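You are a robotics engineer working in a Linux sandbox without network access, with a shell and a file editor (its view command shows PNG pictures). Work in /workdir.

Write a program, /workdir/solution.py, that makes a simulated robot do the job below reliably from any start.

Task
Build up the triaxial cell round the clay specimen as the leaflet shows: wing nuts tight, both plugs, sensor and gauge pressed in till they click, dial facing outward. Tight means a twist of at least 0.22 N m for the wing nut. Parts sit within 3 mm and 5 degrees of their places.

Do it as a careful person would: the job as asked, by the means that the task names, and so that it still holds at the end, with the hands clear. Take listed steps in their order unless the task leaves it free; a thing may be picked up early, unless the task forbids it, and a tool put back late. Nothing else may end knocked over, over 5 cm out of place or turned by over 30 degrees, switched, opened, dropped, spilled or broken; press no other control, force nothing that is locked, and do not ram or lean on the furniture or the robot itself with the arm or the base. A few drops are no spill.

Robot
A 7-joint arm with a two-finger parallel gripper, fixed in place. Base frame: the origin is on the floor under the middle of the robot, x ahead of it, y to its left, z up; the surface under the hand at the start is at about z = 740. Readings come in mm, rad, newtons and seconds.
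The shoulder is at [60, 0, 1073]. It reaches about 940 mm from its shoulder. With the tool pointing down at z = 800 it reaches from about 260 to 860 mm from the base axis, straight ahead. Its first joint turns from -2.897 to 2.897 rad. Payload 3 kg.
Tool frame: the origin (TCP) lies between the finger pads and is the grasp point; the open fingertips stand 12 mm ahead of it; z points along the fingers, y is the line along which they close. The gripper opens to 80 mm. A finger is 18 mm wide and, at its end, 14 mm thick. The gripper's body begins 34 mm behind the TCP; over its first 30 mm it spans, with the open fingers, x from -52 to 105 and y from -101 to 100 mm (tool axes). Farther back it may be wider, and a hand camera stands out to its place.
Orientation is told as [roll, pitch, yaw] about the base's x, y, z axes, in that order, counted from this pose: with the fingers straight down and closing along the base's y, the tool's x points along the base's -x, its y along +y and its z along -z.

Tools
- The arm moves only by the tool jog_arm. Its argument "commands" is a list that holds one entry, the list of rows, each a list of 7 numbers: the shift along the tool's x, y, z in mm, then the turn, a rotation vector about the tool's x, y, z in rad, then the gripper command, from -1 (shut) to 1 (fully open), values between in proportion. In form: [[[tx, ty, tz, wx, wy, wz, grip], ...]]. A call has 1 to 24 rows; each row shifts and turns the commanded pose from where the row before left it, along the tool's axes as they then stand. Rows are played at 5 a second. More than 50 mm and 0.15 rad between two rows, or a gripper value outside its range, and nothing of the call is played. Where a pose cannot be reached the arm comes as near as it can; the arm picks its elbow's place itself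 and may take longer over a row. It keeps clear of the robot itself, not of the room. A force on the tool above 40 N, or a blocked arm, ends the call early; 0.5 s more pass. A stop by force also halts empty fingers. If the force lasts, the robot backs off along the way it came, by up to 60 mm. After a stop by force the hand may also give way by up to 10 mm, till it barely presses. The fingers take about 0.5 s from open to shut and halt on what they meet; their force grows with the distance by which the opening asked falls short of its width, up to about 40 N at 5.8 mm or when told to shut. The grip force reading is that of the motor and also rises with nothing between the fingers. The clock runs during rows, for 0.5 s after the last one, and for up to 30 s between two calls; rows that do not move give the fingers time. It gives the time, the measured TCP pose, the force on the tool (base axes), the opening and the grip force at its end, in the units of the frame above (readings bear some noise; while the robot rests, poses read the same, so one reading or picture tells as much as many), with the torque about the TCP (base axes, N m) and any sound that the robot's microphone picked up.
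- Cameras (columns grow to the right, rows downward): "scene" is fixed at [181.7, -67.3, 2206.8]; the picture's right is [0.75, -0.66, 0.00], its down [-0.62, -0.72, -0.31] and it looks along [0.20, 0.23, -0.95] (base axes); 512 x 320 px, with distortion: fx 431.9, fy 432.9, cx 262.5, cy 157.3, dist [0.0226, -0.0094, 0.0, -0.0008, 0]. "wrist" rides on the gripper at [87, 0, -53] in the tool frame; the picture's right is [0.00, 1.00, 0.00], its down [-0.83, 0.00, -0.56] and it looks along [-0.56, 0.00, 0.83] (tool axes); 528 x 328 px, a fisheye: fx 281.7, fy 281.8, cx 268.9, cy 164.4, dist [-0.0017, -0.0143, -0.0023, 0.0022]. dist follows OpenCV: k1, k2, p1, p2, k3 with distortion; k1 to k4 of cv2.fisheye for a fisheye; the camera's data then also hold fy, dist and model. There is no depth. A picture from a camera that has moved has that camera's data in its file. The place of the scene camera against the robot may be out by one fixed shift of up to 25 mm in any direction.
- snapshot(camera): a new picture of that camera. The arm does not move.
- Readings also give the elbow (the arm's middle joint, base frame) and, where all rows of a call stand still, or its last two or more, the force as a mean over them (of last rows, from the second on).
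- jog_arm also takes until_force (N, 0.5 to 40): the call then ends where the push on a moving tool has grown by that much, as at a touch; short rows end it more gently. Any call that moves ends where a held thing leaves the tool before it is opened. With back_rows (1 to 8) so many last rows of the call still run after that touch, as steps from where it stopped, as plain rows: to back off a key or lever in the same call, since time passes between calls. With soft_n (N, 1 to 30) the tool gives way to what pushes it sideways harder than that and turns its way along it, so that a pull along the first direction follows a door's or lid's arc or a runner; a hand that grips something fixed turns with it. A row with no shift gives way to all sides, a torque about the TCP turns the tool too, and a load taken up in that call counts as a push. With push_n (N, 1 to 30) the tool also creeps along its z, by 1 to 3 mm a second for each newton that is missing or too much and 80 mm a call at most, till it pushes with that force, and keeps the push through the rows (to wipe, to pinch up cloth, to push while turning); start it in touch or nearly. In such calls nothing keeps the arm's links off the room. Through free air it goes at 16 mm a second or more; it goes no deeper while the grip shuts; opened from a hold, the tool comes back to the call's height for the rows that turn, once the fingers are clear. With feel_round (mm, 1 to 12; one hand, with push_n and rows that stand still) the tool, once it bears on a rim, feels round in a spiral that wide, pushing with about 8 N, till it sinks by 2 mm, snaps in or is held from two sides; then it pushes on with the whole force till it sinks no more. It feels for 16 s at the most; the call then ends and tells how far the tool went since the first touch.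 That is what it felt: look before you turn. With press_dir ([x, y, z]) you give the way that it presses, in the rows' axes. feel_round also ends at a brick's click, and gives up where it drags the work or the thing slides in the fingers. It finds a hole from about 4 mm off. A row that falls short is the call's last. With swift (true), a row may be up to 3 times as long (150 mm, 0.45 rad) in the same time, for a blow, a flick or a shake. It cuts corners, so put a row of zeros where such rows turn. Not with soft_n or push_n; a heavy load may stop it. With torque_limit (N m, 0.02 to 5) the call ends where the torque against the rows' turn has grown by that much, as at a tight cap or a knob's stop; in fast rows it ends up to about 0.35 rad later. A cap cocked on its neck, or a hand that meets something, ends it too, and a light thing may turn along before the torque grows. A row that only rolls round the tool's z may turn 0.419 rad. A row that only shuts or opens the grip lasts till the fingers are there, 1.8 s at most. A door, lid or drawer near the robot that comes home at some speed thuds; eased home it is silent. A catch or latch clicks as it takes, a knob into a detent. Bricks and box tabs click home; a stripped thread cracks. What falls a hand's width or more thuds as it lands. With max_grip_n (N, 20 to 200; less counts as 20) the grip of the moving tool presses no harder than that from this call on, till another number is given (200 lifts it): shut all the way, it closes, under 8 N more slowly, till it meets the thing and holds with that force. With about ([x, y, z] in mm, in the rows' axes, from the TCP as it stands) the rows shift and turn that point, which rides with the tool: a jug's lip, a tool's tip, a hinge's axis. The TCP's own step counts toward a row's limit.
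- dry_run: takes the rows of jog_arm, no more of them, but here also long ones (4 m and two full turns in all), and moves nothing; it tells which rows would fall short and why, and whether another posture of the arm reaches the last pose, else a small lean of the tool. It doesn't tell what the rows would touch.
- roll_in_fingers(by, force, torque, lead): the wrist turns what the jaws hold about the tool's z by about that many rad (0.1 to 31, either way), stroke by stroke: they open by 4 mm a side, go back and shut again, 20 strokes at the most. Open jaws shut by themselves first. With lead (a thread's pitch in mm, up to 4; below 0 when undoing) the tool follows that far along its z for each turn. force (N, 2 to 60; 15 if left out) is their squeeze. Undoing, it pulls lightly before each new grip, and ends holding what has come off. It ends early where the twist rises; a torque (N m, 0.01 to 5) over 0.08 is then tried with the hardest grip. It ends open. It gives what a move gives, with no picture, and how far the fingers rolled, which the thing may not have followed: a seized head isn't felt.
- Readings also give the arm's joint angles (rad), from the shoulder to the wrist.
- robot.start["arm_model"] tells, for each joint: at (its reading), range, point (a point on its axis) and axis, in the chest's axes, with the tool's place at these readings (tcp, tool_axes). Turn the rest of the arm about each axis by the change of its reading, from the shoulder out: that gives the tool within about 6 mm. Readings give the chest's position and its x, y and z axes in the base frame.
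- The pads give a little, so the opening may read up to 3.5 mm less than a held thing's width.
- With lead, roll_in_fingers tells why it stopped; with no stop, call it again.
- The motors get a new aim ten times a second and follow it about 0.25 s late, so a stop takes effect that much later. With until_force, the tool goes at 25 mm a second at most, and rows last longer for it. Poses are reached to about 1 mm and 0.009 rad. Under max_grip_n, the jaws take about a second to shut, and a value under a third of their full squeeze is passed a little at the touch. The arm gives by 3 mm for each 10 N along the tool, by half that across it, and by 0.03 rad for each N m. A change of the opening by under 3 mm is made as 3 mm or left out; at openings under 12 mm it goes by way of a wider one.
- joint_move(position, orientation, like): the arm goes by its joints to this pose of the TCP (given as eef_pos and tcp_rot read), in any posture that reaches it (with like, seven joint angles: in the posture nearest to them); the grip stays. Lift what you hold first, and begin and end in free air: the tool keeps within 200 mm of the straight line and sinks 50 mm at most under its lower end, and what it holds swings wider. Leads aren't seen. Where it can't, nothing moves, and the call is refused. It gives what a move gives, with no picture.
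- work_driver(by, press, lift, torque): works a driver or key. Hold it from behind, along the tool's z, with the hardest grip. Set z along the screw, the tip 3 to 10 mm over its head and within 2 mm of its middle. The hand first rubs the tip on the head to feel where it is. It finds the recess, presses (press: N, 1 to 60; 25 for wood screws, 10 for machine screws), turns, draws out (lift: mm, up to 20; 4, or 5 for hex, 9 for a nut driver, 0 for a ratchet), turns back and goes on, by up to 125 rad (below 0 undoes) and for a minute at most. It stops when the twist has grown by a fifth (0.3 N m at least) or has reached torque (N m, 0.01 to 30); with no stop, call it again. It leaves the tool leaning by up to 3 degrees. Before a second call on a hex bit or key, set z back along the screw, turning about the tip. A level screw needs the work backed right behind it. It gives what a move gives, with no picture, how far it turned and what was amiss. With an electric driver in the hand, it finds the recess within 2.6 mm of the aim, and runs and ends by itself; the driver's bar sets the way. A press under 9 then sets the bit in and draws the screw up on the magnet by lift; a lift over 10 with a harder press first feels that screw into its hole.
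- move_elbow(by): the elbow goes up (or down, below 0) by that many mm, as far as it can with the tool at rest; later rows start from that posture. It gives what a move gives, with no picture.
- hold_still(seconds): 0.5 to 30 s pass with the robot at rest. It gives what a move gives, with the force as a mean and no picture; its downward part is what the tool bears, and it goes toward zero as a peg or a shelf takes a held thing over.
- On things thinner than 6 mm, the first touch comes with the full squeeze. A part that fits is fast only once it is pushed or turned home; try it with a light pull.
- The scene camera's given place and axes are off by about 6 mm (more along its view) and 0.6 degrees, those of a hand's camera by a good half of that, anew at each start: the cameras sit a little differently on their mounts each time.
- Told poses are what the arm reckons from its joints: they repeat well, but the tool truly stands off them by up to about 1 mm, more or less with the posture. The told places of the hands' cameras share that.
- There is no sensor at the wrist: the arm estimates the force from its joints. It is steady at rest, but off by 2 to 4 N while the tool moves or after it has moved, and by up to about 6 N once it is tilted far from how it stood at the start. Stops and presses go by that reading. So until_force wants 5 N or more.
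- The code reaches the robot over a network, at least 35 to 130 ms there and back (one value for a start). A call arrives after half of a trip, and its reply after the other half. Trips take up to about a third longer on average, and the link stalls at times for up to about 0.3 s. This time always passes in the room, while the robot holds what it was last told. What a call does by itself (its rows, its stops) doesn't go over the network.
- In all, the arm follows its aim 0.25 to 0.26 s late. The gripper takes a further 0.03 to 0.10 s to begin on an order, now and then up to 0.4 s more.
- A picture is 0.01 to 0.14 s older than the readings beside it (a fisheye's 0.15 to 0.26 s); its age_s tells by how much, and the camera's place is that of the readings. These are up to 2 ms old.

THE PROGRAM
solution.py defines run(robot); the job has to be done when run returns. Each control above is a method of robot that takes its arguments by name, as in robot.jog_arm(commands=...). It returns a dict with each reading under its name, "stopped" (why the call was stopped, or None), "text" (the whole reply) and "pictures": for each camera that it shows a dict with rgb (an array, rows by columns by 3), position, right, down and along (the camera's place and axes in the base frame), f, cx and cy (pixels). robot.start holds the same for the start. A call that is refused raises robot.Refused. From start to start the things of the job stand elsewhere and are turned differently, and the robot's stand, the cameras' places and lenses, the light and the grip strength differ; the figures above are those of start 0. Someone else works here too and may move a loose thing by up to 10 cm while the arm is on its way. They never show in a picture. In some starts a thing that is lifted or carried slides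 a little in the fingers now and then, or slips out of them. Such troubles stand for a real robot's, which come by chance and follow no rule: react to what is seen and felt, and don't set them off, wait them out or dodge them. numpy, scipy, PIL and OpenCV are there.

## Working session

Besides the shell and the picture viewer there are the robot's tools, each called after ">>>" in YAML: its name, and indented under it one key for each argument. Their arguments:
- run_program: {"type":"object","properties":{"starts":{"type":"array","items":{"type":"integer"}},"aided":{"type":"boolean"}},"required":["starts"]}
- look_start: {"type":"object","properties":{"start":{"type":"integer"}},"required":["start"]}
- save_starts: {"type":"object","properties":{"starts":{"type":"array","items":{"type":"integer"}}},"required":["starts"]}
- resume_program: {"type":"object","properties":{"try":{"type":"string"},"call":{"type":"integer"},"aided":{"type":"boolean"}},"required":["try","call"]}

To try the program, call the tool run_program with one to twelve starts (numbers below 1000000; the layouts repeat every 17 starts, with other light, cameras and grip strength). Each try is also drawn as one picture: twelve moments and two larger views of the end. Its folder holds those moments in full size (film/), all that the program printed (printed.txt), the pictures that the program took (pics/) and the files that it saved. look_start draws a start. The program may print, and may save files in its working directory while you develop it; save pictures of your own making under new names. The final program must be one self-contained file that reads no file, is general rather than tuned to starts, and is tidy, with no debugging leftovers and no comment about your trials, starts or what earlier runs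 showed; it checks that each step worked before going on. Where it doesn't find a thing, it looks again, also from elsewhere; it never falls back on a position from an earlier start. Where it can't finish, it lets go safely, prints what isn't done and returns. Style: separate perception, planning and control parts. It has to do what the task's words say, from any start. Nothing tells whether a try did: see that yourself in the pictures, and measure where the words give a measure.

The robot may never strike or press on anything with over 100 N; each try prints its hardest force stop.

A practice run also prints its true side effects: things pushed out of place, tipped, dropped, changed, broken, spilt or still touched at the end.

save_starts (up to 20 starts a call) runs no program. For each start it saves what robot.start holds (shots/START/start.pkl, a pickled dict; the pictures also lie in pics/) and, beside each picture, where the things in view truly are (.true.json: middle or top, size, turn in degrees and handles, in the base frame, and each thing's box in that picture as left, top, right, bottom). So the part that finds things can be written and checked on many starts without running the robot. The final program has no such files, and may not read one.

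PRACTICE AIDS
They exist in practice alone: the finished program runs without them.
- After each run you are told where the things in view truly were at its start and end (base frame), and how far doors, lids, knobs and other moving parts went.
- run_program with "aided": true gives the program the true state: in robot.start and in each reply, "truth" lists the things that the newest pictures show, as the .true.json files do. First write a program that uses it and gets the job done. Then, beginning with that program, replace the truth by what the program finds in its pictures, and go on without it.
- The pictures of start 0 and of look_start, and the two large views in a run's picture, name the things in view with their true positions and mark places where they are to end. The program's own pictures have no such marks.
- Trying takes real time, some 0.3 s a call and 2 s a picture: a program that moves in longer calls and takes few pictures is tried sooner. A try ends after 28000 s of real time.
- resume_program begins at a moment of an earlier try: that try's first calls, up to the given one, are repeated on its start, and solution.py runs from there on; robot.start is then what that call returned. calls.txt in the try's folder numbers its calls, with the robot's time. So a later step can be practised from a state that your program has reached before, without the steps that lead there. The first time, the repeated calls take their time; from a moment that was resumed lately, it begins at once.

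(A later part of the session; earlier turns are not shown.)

>>> run_program:
  starts: [1004,1007,1008,1010,1011,1013,1014,1016,1018]
  aided: true

```text
start 1004: the program ran to its end; ended at 2533 s after 1754 calls; force stops 9, the hardest at 68 N; side effects: cell sensor on the floor; picture: runs/045_start1004/film.png
truly, at the start (base frame, mm): cell base middle [585.0, 388.0, 837.0], turned -46.0 degrees; red sealing ring middle [256.0, 430.0, 759.0], turned -46.0 degrees; porous disc middle [141.0, 500.0, 760.0], turned -46.0 degrees; clay specimen middle [799.0, 7.0, 778.0], turned 127.0 degrees; porous disc middle [193.0, 549.0, 760.0], turned -46.0 degrees; brass loading cap middle [599.0, 139.0, 750.0], turned -41.0 degrees; clear cell wall middle [415.0, 505.0, 812.0], turned -53.0 degrees; blue cell head middle [446.0, 680.0, 763.0], turned -140.0 degrees; loading ram middle [834.0, -61.0, 778.0], turned -92.0 degrees; wing nut middle [554.0, 88.0, 749.0], turned 138.0 degrees; wing nut middle [899.0, -44.0, 749.0], turned 83.0 degrees; wing nut middle [703.0, -11.0, 749.0], turned -159.0 degrees; wing nut middle [521.0, 222.0, 749.0], turned -115.0 degrees; yellow vent plug middle [734.0, -57.0, 748.0], turned 26.0 degrees; blue pressure sensor middle [699.0, 291.0, 751.0], turned 81.0 degrees; pressure gauge middle [462.0, 234.0, 751.0], turned -177.0 degrees
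truly, at the end (base frame, mm): cell base middle [585.0, 388.0, 837.0], turned -46.0 degrees; red sealing ring middle [603.0, 406.0, 765.0], turned 107.0 degrees; clay specimen middle [605.0, 407.0, 835.0], turned 80.0 degrees; brass loading cap middle [606.0, 405.0, 890.0], turned 95.0 degrees; clear cell wall middle [516.0, 425.0, 832.0], turned 2.0 degrees; blue cell head middle [446.0, 680.0, 763.0], turned -140.0 degrees; loading ram middle [834.0, -61.0, 778.0], turned -92.0 degrees; wing nut middle [554.0, 88.0, 749.0], turned 138.0 degrees; wing nut middle [899.0, -44.0, 749.0], turned 83.0 degrees; wing nut middle [703.0, -11.0, 749.0], turned -159.0 degrees; wing nut middle [521.0, 222.0, 749.0], turned -115.0 degrees; yellow vent plug middle [734.0, -57.0, 748.0], turned 26.0 degrees; blue pressure sensor middle [277.0, 253.0, 11.0], turned -2.0 degrees; pressure gauge middle [520.0, 326.0, 806.0], turned -46.0 degrees; red blanking plug middle [558.0, 286.0, 785.0], turned -59.0 degrees; long concrete core middle [51.0, 988.0, 767.0], turned -45.0 degrees
D ring D disc D ball D wall 747 ll is nowhere to be seen; FAILED cell wall; 797 the arm did not arrive; D gauge 861 the arm did not arrive; 965 the arm did not arrive; 1013 the arm did not arrive; 1060 the arm did not arrive; 1109 the arm did not arrive; 1185 the arm did not arrive; 1288 the arm did not arrive; 1336 the arm did not arrive; 1383 base is not where it was; 1448 nsor is not where it was; 1750 or is nowhere to be seen; FAILED sensor; undone ['cell wall'] calls 1754 pics 338 cpu 513 mb 370 t 2533.4

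start 1007: the program ran to its end; ended at 2096 s after 1599 calls; force stops 1, the hardest at 40 N; side effects: none; picture: runs/045_start1007/film.png
truly, at the start (base frame, mm): cell base middle [474.0, 356.0, 837.0], turned 104.0 degrees; red sealing ring middle [218.0, 411.0, 759.0], turned -46.0 degrees; porous disc middle [102.0, 479.0, 760.0], turned -46.0 degrees; clay specimen middle [704.0, 282.0, 778.0], turned -156.0 degrees; porous disc middle [153.0, 529.0, 760.0], turned -46.0 degrees; brass loading cap middle [360.0, 199.0, 750.0], turned 19.0 degrees; steel ball middle [713.0, -88.0, 747.0], turned 140.0 degrees; clear cell wall middle [331.0, 518.0, 812.0], turned -52.0 degrees; blue cell head middle [363.0, 715.0, 763.0], turned 23.0 degrees; loading ram middle [909.0, 44.0, 778.0], turned 177.0 degrees; wing nut middle [550.0, 79.0, 749.0], turned 105.0 degrees; wing nut middle [538.0, 182.0, 749.0], turned -141.0 degrees; wing nut middle [815.0, -67.0, 749.0], turned -1.0 degrees; wing nut middle [855.0, 76.0, 749.0], turned 121.0 degrees; yellow vent plug middle [453.0, 53.0, 748.0], turned -174.0 degrees; blue pressure sensor middle [745.0, 153.0, 751.0], turned 125.0 degrees
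truly, at the end (base frame, mm): cell base middle [474.0, 356.0, 837.0], turned 104.0 degrees; red sealing ring middle [381.0, 380.0, 763.0], turned -30.0 degrees; porous disc middle [448.0, 350.0, 876.0], turned -47.0 degrees; clay specimen middle [448.0, 350.0, 835.0], turned 152.0 degrees; porous disc middle [449.0, 350.0, 793.0], turned -46.0 degrees; brass loading cap middle [449.0, 350.0, 890.0], turned -16.0 degrees; steel ball middle [449.0, 350.0, 903.0], turned -159.0 degrees; clear cell wall middle [347.0, 554.0, 792.0], turned 18.0 degrees; blue cell head middle [362.0, 717.0, 763.0], turned 20.0 degrees; loading ram middle [909.0, 44.0, 778.0], turned 177.0 degrees; wing nut middle [550.0, 79.0, 749.0], turned 105.0 degrees; wing nut middle [518.0, 147.0, 749.0], turned -125.0 degrees; wing nut middle [815.0, -67.0, 749.0], turned -1.0 degrees; wing nut middle [855.0, 76.0, 749.0], turned 121.0 degrees; yellow vent plug middle [453.0, 53.0, 748.0], turned -174.0 degrees; blue pressure sensor middle [574.0, 324.0, 798.0], turned 16.0 degrees
D ring 470 ng is nowhere to be seen; FAILED sealing ring; D specimen 575 me to rest at its height; D cap D ball 934 the wall does not go in; D wall 1233 ll is nowhere to be seen; FAILED cell wall; D red plug 1303 the arm did not arrive; 1349 the arm did not arrive; D sensor undone ['sealing ring'] calls 1599 pics 312 cpu 385 mb 381 t 2095.8

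start 1008: the program ran to its end; ended at 2044 s after 1643 calls; force stops 0; side effects: none; picture: runs/045_start1008/film.png
truly, at the start (base frame, mm): cell base middle [564.0, 379.0, 837.0], turned -47.0 degrees; red sealing ring middle [294.0, 409.0, 759.0], turned -41.0 degrees; porous disc middle [173.0, 468.0, 760.0], turned -41.0 degrees; clay specimen middle [718.0, -42.0, 778.0], turned 5.0 degrees; porous disc middle [220.0, 522.0, 760.0], turned -41.0 degrees; brass loading cap middle [897.0, 126.0, 750.0], turned -97.0 degrees; steel ball middle [459.0, 166.0, 747.0], turned 160.0 degrees; clear cell wall middle [469.0, 611.0, 812.0], turned -132.0 degrees; blue cell head middle [250.0, 699.0, 763.0], turned 162.0 degrees; loading ram middle [731.0, 316.0, 778.0], turned -88.0 degrees; wing nut middle [797.0, -78.0, 749.0], turned -64.0 degrees; wing nut middle [389.0, 276.0, 749.0], turned 43.0 degrees; wing nut middle [442.0, 244.0, 749.0], turned 4.0 degrees; wing nut middle [896.0, -26.0, 749.0], turned -100.0 degrees; yellow vent plug middle [658.0, 164.0, 748.0], turned 22.0 degrees; blue pressure sensor middle [673.0, -88.0, 751.0], turned -149.0 degrees
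truly, at the end (base frame, mm): cell base middle [562.0, 379.0, 837.0], turned -49.0 degrees; red sealing ring middle [504.0, 438.0, 761.0], turned -60.0 degrees; porous disc middle [527.0, 431.0, 765.0], turned -82.0 degrees; clay specimen middle [582.0, 396.0, 835.0], turned 48.0 degrees; porous disc middle [581.0, 396.0, 793.0], turned -75.0 degrees; brass loading cap middle [897.0, 126.0, 750.0], turned -97.0 degrees; steel ball middle [459.0, 166.0, 747.0], turned 160.0 degrees; clear cell wall middle [549.0, 691.0, 792.0], turned 16.0 degrees; blue cell head middle [250.0, 699.0, 763.0], turned 162.0 degrees; loading ram middle [759.0, 306.0, 749.0], turned -107.0 degrees; wing nut middle [797.0, -78.0, 749.0], turned -64.0 degrees; wing nut middle [389.0, 276.0, 749.0], turned 43.0 degrees; wing nut middle [442.0, 244.0, 749.0], turned 4.0 degrees; wing nut middle [896.0, -26.0, 749.0], turned -100.0 degrees; yellow vent plug middle [658.0, 164.0, 748.0], turned 22.0 degrees; blue pressure sensor middle [458.0, 361.0, 798.0], turned 141.0 degrees
D ring 441 ng is nowhere to be seen; FAILED sealing ring; D disc 852 sc is nowhere to be seen; FAILED upper disc; 933 the wall does not go in; D wall 1203 ll is nowhere to be seen; FAILED cell wall; D red plug 1365  red plug does not go in; D gauge D sensor undone ['sealing ring'] calls 1643 pics 330 cpu 400 mb 375 t 2043.5

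start 1010: the program ran to its end; ended at 2034 s after 1449 calls; force stops 5, the hardest at 56 N; side effects: none; picture: runs/045_start1010/film.png
truly, at the start (base frame, mm): cell base middle [404.0, 307.0, 837.0], turned 149.0 degrees; red sealing ring middle [184.0, 473.0, 759.0], turned -44.0 degrees; porous disc middle [66.0, 538.0, 760.0], turned -44.0 degrees; clay specimen middle [696.0, -92.0, 778.0], turned 138.0 degrees; porous disc middle [116.0, 590.0, 760.0], turned -44.0 degrees; brass loading cap middle [573.0, 383.0, 750.0], turned 159.0 degrees; steel ball middle [794.0, 134.0, 747.0], turned -25.0 degrees; clear cell wall middle [347.0, 559.0, 812.0], turned -70.0 degrees; blue cell head middle [403.0, 738.0, 763.0], turned 125.0 degrees; loading ram middle [644.0, 459.0, 778.0], turned -43.0 degrees; wing nut middle [695.0, 311.0, 749.0], turned -136.0 degrees; wing nut middle [516.0, 75.0, 749.0], turned 42.0 degrees; wing nut middle [634.0, 68.0, 749.0], turned 45.0 degrees; wing nut middle [587.0, 32.0, 749.0], turned 120.0 degrees; yellow vent plug middle [860.0, 42.0, 748.0], turned -131.0 degrees; blue pressure sensor middle [838.0, 89.0, 751.0], turned -139.0 degrees
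truly, at the end (base frame, mm): cell base middle [404.0, 307.0, 837.0], turned 149.0 degrees; red sealing ring middle [390.0, 286.0, 765.0], turned -47.0 degrees; porous disc middle [390.0, 286.0, 876.0], turned 45.0 degrees; clay specimen middle [390.0, 285.0, 835.0], turned -40.0 degrees; porous disc middle [390.0, 285.0, 793.0], turned -135.0 degrees; brass loading cap middle [391.0, 285.0, 890.0], turned -172.0 degrees; steel ball middle [391.0, 284.0, 903.0], turned -142.0 degrees; clear cell wall middle [348.0, 604.0, 792.0], turned -150.0 degrees; blue cell head middle [403.0, 740.0, 763.0], turned 127.0 degrees; loading ram middle [644.0, 459.0, 778.0], turned -43.0 degrees; wing nut middle [516.0, 75.0, 749.0], turned 42.0 degrees; wing nut middle [634.0, 68.0, 749.0], turned 45.0 degrees; wing nut middle [587.0, 32.0, 749.0], turned 120.0 degrees; blue pressure sensor middle [498.0, 355.0, 798.0], turned 19.0 degrees; pressure gauge middle [451.0, 384.0, 806.0], turned 148.0 degrees; red blanking plug middle [404.0, 413.0, 785.0], turned -11.0 degrees
D ring D ball D wall 658 ll is nowhere to be seen; FAILED cell wall; D red plug 719  fingers at the red plug; 753 the arm did not arrive; 806 the arm did not arrive; 872  fingers at the red plug; 909 the arm did not arrive; 976  fingers at the red plug; 1010 the arm did not arrive; 1077  fingers at the red plug; 1116 the arm did not arrive; D gauge 1261 ipped out of the fingers; 1301 auge is not where it was; undone ['cell wall'] calls 1449 pics 266 cpu 404 mb 348 t 2034.0

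start 1011: the program ran to its end; ended at 3456 s after 2120 calls; force stops 0; side effects: none; picture: runs/045_start1011/film.png
truly, at the start (base frame, mm): cell base middle [533.0, 392.0, 837.0], turned -45.0 degrees; red sealing ring middle [268.0, 430.0, 759.0], turned -53.0 degrees; porous disc middle [162.0, 513.0, 760.0], turned -53.0 degrees; clay specimen middle [785.0, -43.0, 778.0], turned -47.0 degrees; porous disc middle [219.0, 556.0, 760.0], turned -53.0 degrees; brass loading cap middle [543.0, 217.0, 750.0], turned -9.0 degrees; steel ball middle [755.0, -3.0, 747.0], turned -15.0 degrees; clear cell wall middle [609.0, 601.0, 812.0], turned 102.0 degrees; blue cell head middle [279.0, 732.0, 763.0], turned 57.0 degrees; loading ram middle [698.0, 65.0, 778.0], turned -149.0 degrees; wing nut middle [443.0, 247.0, 749.0], turned 64.0 degrees; wing nut middle [720.0, 324.0, 749.0], turned -86.0 degrees; wing nut middle [738.0, 42.0, 749.0], turned 36.0 degrees; wing nut middle [558.0, 98.0, 749.0], turned -27.0 degrees; yellow vent plug middle [659.0, 8.0, 748.0], turned -52.0 degrees; blue pressure sensor middle [622.0, -20.0, 751.0], turned -79.0 degrees
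truly, at the end (base frame, mm): cell base middle [533.0, 392.0, 837.0], turned -45.0 degrees; red sealing ring middle [552.0, 410.0, 764.0], turned -135.0 degrees; clear cell wall middle [551.0, 411.0, 839.0], turned -78.0 degrees; blue cell head middle [551.0, 410.0, 929.0], turned -46.0 degrees; loading ram middle [653.0, 255.0, 773.0], turned -169.0 degrees; wing nut middle [626.0, 410.0, 943.0], turned 179.0 degrees; wing nut middle [476.0, 411.0, 943.0], turned -170.0 degrees; wing nut middle [551.0, 335.0, 943.0], turned 5.0 degrees; wing nut middle [552.0, 485.0, 943.0], turned -2.0 degrees; yellow vent plug middle [524.0, 384.0, 929.0], turned 73.0 degrees; blue pressure sensor middle [430.0, 368.0, 798.0], turned -71.0 degrees; pressure gauge middle [469.0, 329.0, 806.0], turned -45.0 degrees; red blanking plug middle [507.0, 290.0, 785.0], turned 121.0 degrees; ribbed parts board middle [236.0, 472.0, 748.0], turned -53.0 degrees
D ring D disc D specimen D cap 764 ap is nowhere to be seen; FAILED loading cap; D head D nut D nut D nut 1099 gers did not get the nut; 1171 gers did not get the nut; 1288 gers did not get the nut; D vent plug D red plug 1703  fingers at the red plug; D gauge D ram D sensor undone ['loading cap'] calls 2120 pics 383 cpu 1005 mb 355 t 3456.1

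start 1013: the program ran to its end; ended at 3804 s after 2531 calls; force stops 0; side effects: none; picture: runs/045_start1013/film.png
truly, at the start (base frame, mm): cell base middle [605.0, -55.0, 837.0], turned -96.0 degrees; red sealing ring middle [482.0, 247.0, 759.0], turned -88.0 degrees; porous disc middle [442.0, 376.0, 760.0], turned -88.0 degrees; clay specimen middle [620.0, -541.0, 778.0], turned 5.0 degrees; porous disc middle [514.0, 378.0, 760.0], turned -88.0 degrees; brass loading cap middle [479.0, 106.0, 750.0], turned -71.0 degrees; steel ball middle [488.0, -456.0, 747.0], turned 175.0 degrees; clear cell wall middle [637.0, 173.0, 812.0], turned 3.0 degrees; blue cell head middle [674.0, 365.0, 763.0], turned -52.0 degrees; loading ram middle [715.0, -487.0, 778.0], turned 8.0 degrees; wing nut middle [412.0, 18.0, 749.0], turned -44.0 degrees; wing nut middle [446.0, -528.0, 749.0], turned 103.0 degrees; wing nut middle [424.0, -72.0, 749.0], turned -17.0 degrees; wing nut middle [409.0, -441.0, 749.0], turned 10.0 degrees; yellow vent plug middle [571.0, -493.0, 748.0], turned -24.0 degrees; blue pressure sensor middle [360.0, -297.0, 751.0], turned 115.0 degrees
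truly, at the end (base frame, mm): cell base middle [605.0, -55.0, 837.0], turned -96.0 degrees; red sealing ring middle [631.0, -58.0, 764.0], turned -125.0 degrees; clear cell wall middle [631.0, -57.0, 839.0], turned -9.0 degrees; blue cell head middle [631.0, -58.0, 929.0], turned -96.0 degrees; loading ram middle [710.0, -127.0, 749.0], turned 141.0 degrees; wing nut middle [678.0, -116.0, 943.0], turned -2.0 degrees; wing nut middle [550.0, -214.0, 752.0], turned -53.0 degrees; wing nut middle [584.0, 1.0, 943.0], turned -7.0 degrees; wing nut middle [689.0, -10.0, 943.0], turned -6.0 degrees; yellow vent plug middle [594.0, -54.0, 929.0], turned 174.0 degrees; blue pressure sensor middle [360.0, -297.0, 751.0], turned 115.0 degrees; pressure gauge middle [693.0, -287.0, 751.0], turned 162.0 degrees; red blanking plug middle [678.0, -369.0, 750.0], turned -7.0 degrees; leaflet middle [909.0, -261.0, 873.0], turned -91.0 degrees; drilled parts block middle [592.0, -345.0, 752.0], turned -91.0 degrees; ball holder middle [502.0, -295.0, 748.0], turned -90.0 degrees
D disc D wall 335 ipped out of the fingers; D specimen D cap 699 ipped out of the fingers; D nut D nut D nut 1366 ut 4 could not be fitted; FAILED wing nut 4; D vent plug D ram 1841  ram is not where it was; 1893  ram is not where it was; 1966  ram is not where it was; 2040  ram is not where it was; 2118 gers did not get the ram; 2180  ram is not where it was; 2263  ram is not where it was; 2428  ram is not where it was; KeyError('time cap')
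undone ['wing nut 4'] calls 2531 pics 518 cpu 1164 mb 365 t 3803.8

start 1014: the program ran to its end; ended at 2986 s after 2493 calls; force stops 2, the hardest at 45 N; side effects: none; picture: runs/045_start1014/film.png
truly, at the start (base frame, mm): cell base middle [490.0, -96.0, 837.0], turned -105.0 degrees; red sealing ring middle [406.0, 135.0, 759.0], turned -79.0 degrees; porous disc middle [345.0, 255.0, 760.0], turned -79.0 degrees; clay specimen middle [315.0, -107.0, 778.0], turned 101.0 degrees; porous disc middle [416.0, 269.0, 760.0], turned -79.0 degrees; brass loading cap middle [343.0, -351.0, 750.0], turned -69.0 degrees; steel ball middle [599.0, -435.0, 747.0], turned 69.0 degrees; clear cell wall middle [571.0, 111.0, 812.0], turned -36.0 degrees; blue cell head middle [639.0, 314.0, 763.0], turned -7.0 degrees; loading ram middle [418.0, -288.0, 778.0], turned -5.0 degrees; wing nut middle [550.0, -374.0, 749.0], turned -122.0 degrees; wing nut middle [605.0, -321.0, 749.0], turned -94.0 degrees; wing nut middle [340.0, -427.0, 749.0], turned 80.0 degrees; wing nut middle [595.0, -567.0, 749.0], turned -154.0 degrees; yellow vent plug middle [446.0, -478.0, 748.0], turned 81.0 degrees; blue pressure sensor middle [401.0, -567.0, 751.0], turned -109.0 degrees
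truly, at the end (base frame, mm): cell base middle [490.0, -96.0, 837.0], turned -105.0 degrees; red sealing ring middle [515.0, -103.0, 765.0], turned 81.0 degrees; clay specimen middle [515.0, -102.0, 835.0], turned 71.0 degrees; brass loading cap middle [515.0, -102.0, 890.0], turned -85.0 degrees; clear cell wall middle [820.0, -22.0, 791.0], turned -143.0 degrees; blue cell head middle [639.0, 314.0, 763.0], turned -7.0 degrees; loading ram middle [418.0, -288.0, 778.0], turned -5.0 degrees; wing nut middle [550.0, -374.0, 749.0], turned -122.0 degrees; wing nut middle [612.0, -329.0, 752.0], turned -99.0 degrees; wing nut middle [595.0, -567.0, 749.0], turned -154.0 degrees; yellow vent plug middle [446.0, -478.0, 748.0], turned 81.0 degrees; blue pressure sensor middle [418.0, -19.0, 798.0], turned 61.0 degrees; pressure gauge middle [403.0, -72.0, 806.0], turned -105.0 degrees; red blanking plug middle [389.0, -125.0, 785.0], turned -111.0 degrees; ribbed parts board middle [395.0, 189.0, 748.0], turned -79.0 degrees; ball holder middle [402.0, -345.0, 748.0], turned -90.0 degrees
D ring 264 the arm did not arrive; D disc D ball 543 ers did not get the ball; 579 ball is not where it was; D gauge 1017 ball is not where it was; 1046 ball is not where it was; 1081 ball is not where it was; 1128 ball is not where it was; 1163 ball is not where it was; 1210 ball is not where it was; 1245 ball is not where it was; 1292 ball is not where it was; 1327 ball is not where it was; 1374 ball is not where it was; 1409 ball is not where it was; 1456 ball is not where it was; 1491 ball is not where it was; 1538 ball is not where it was; 1573 ball is not where it was; 1620 ball is not where it was; 1655 ball is not where it was; 1702 ball is not where it was; 1737 ball is not where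 it was; 1784 ball is not where it was; 1819 ball is not where it was; 1861 ball could not be fitted; FAILED ball; D wall 2166 ll is nowhere to be seen; FAILED cell wall; D red plug 2229 did not get the red plug; 2352 the arm did not arrive; undone ['ball'] calls 2493 pics 527 cpu 461 mb 438 t 2986.2

start 1016: the program ran to its end; ended at 2289 s after 1490 calls; force stops 0; side effects: none; picture: runs/045_start1016/film.png
truly, at the start (base frame, mm): cell base middle [396.0, 402.0, 837.0], turned -46.0 degrees; red sealing ring middle [159.0, 434.0, 759.0], turned -36.0 degrees; porous disc middle [32.0, 480.0, 760.0], turned -36.0 degrees; clay specimen middle [645.0, 231.0, 778.0], turned -134.0 degrees; porous disc middle [74.0, 538.0, 760.0], turned -36.0 degrees; brass loading cap middle [214.0, 289.0, 750.0], turned -118.0 degrees; steel ball middle [327.0, 154.0, 747.0], turned 178.0 degrees; clear cell wall middle [272.0, 554.0, 812.0], turned -87.0 degrees; blue cell head middle [175.0, 784.0, 763.0], turned -82.0 degrees; loading ram middle [486.0, 299.0, 778.0], turned -24.0 degrees; wing nut middle [609.0, 279.0, 749.0], turned -92.0 degrees; wing nut middle [453.0, 90.0, 749.0], turned -3.0 degrees; wing nut middle [527.0, 107.0, 749.0], turned -14.0 degrees; wing nut middle [609.0, -49.0, 749.0], turned -88.0 degrees; yellow vent plug middle [361.0, 119.0, 748.0], turned -42.0 degrees; blue pressure sensor middle [563.0, 36.0, 751.0], turned 164.0 degrees
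truly, at the end (base frame, mm): cell base middle [396.0, 402.0, 837.0], turned -46.0 degrees; red sealing ring middle [415.0, 420.0, 764.0], turned 63.0 degrees; clay specimen middle [501.0, 357.0, 772.0], turned -116.0 degrees; brass loading cap middle [214.0, 289.0, 750.0], turned -118.0 degrees; steel ball middle [327.0, 154.0, 747.0], turned 178.0 degrees; clear cell wall middle [415.0, 420.0, 839.0], turned -116.0 degrees; blue cell head middle [416.0, 420.0, 929.0], turned -46.0 degrees; loading ram middle [486.0, 299.0, 778.0], turned -24.0 degrees; wing nut middle [417.0, 495.0, 943.0], turned 148.0 degrees; wing nut middle [490.0, 418.0, 943.0], turned -31.0 degrees; wing nut middle [313.0, 415.0, 749.0], turned -82.0 degrees; wing nut middle [414.0, 345.0, 943.0], turned -76.0 degrees; yellow vent plug middle [389.0, 394.0, 929.0], turned 91.0 degrees; blue pressure sensor middle [293.0, 379.0, 798.0], turned 149.0 degrees; pressure gauge middle [332.0, 339.0, 806.0], turned -46.0 degrees; red blanking plug middle [370.0, 300.0, 785.0], turned -93.0 degrees
D ring D disc D specimen 664 en is nowhere to be seen; FAILED specimen; D head 865  nut is not where it was; D nut D nut D nut D red plug D gauge undone ['specimen'] calls 1490 pics 280 cpu 587 mb 365 t 2289.4

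start 1018: the program ran to its end; ended at 3803 s after 2634 calls; force stops 0; side effects: none; picture: runs/045_start1018/film.png
truly, at the start (base frame, mm): cell base middle [520.0, 436.0, 837.0], turned 153.0 degrees; red sealing ring middle [212.0, 493.0, 759.0], turned -51.0 degrees; porous disc middle [102.0, 572.0, 760.0], turned -51.0 degrees; clay specimen middle [766.0, -96.0, 778.0], turned 176.0 degrees; porous disc middle [158.0, 617.0, 760.0], turned -51.0 degrees; brass loading cap middle [297.0, 303.0, 750.0], turned -125.0 degrees; clear cell wall middle [365.0, 577.0, 812.0], turned -39.0 degrees; blue cell head middle [233.0, 711.0, 763.0], turned 41.0 degrees; loading ram middle [864.0, 70.0, 778.0], turned 36.0 degrees; wing nut middle [430.0, 257.0, 749.0], turned -25.0 degrees; wing nut middle [694.0, 248.0, 749.0], turned -16.0 degrees; wing nut middle [652.0, -37.0, 749.0], turned -175.0 degrees; wing nut middle [547.0, 64.0, 749.0], turned -57.0 degrees; yellow vent plug middle [689.0, 193.0, 748.0], turned -79.0 degrees; blue pressure sensor middle [757.0, -2.0, 751.0], turned 50.0 degrees; pressure gauge middle [817.0, -18.0, 751.0], turned -172.0 degrees
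truly, at the end (base frame, mm): cell base middle [520.0, 436.0, 837.0], turned 153.0 degrees; red sealing ring middle [345.0, 529.0, 742.0], turned -148.0 degrees; porous disc middle [508.0, 413.0, 793.0], turned -138.0 degrees; clay specimen middle [509.0, 413.0, 835.0], turned 4.0 degrees; brass loading cap middle [509.0, 413.0, 890.0], turned 30.0 degrees; clear cell wall middle [460.0, 779.0, 812.0], turned -67.0 degrees; blue cell head middle [233.0, 711.0, 763.0], turned 41.0 degrees; loading ram middle [864.0, 70.0, 778.0], turned 36.0 degrees; wing nut middle [430.0, 257.0, 749.0], turned -25.0 degrees; wing nut middle [694.0, 248.0, 749.0], turned -16.0 degrees; wing nut middle [652.0, -37.0, 749.0], turned -175.0 degrees; wing nut middle [547.0, 64.0, 749.0], turned -57.0 degrees; yellow vent plug middle [684.0, 192.0, 748.0], turned -167.0 degrees; blue pressure sensor middle [761.0, 212.0, 751.0], turned -146.0 degrees; pressure gauge middle [561.0, 516.0, 806.0], turned 153.0 degrees; red blanking plug middle [544.0, 139.0, 759.0], turned -68.0 degrees
D ring 475 ng is nowhere to be seen; FAILED sealing ring; D disc D wall D cap 805 the wall does not go in; 860 the wall does not go in; 916 the wall does not go in; 971 the wall does not go in; 1026 the wall does not go in; 1080 the wall does not go in; 1136 the wall does not go in; 1170 wall is not where it was; 1227 the wall does not go in; 1281 the wall does not go in; 1335 the wall does not go in; 1390 the wall does not go in; 1446 the wall does not go in; 1501 the wall does not go in; 1556 the wall does not go in; 1611 the wall does not go in; 1665 the wall does not go in; 1721 the wall does not go in; 1776 the wall does not go in; 1830 the wall does not go in; 1884 the wall does not go in; 1939 the wall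 does not go in; 1994 the wall does not go in; 2050 the wall does not go in; 2077 wall could not be fitted; FAILED cell wall; D red plug 2460 ug is nowhere to be seen; FAILED red plug; D gauge D sensor KeyError('time cap')
undone ['sealing ring'] calls 2634 pics 498 cpu 444 mb 376 t 3803.2
```

```bash
cd /workdir; ls; wc -l src/*; ls runs | tail -30
```

```text
dev
pics
runs
shots
solution.py
src
src_ctx10
src_ctx12
src_ctx7
src_ctx8
src_ctx9
start0
    13 src/s00_header.py
   338 src/s10_geometry.py
   147 src/s20_parts.py
    45 src/s25_hand.py
   144 src/s30_picture.py
   286 src/s32_fit.py
   191 src/s34_search.py
   212 src/s36_bench.py
   166 src/s40_arm.py
   119 src/s42_route.py
   132 src/s50_holds.py
   229 src/s52_plan.py
   145 src/s60_control.py
   162 src/s62_scout.py
   265 src/s64_fitter.py
   182 src/s66_job.py
  2776 total
039_start70
039_start72
039_start76
039_start77
039_start79
039_start80
039_start81
039_start83
040_start80
041_start101
041_start86
041_start88
041_start90
041_start91
041_start92
041_start95
041_start97
041_start99
042_start86
043_start86
044_start86
045_start1004
045_start1007
045_start1008
045_start1010
045_start1011
045_start1013
045_start1014
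045_start1016
045_start1018
```

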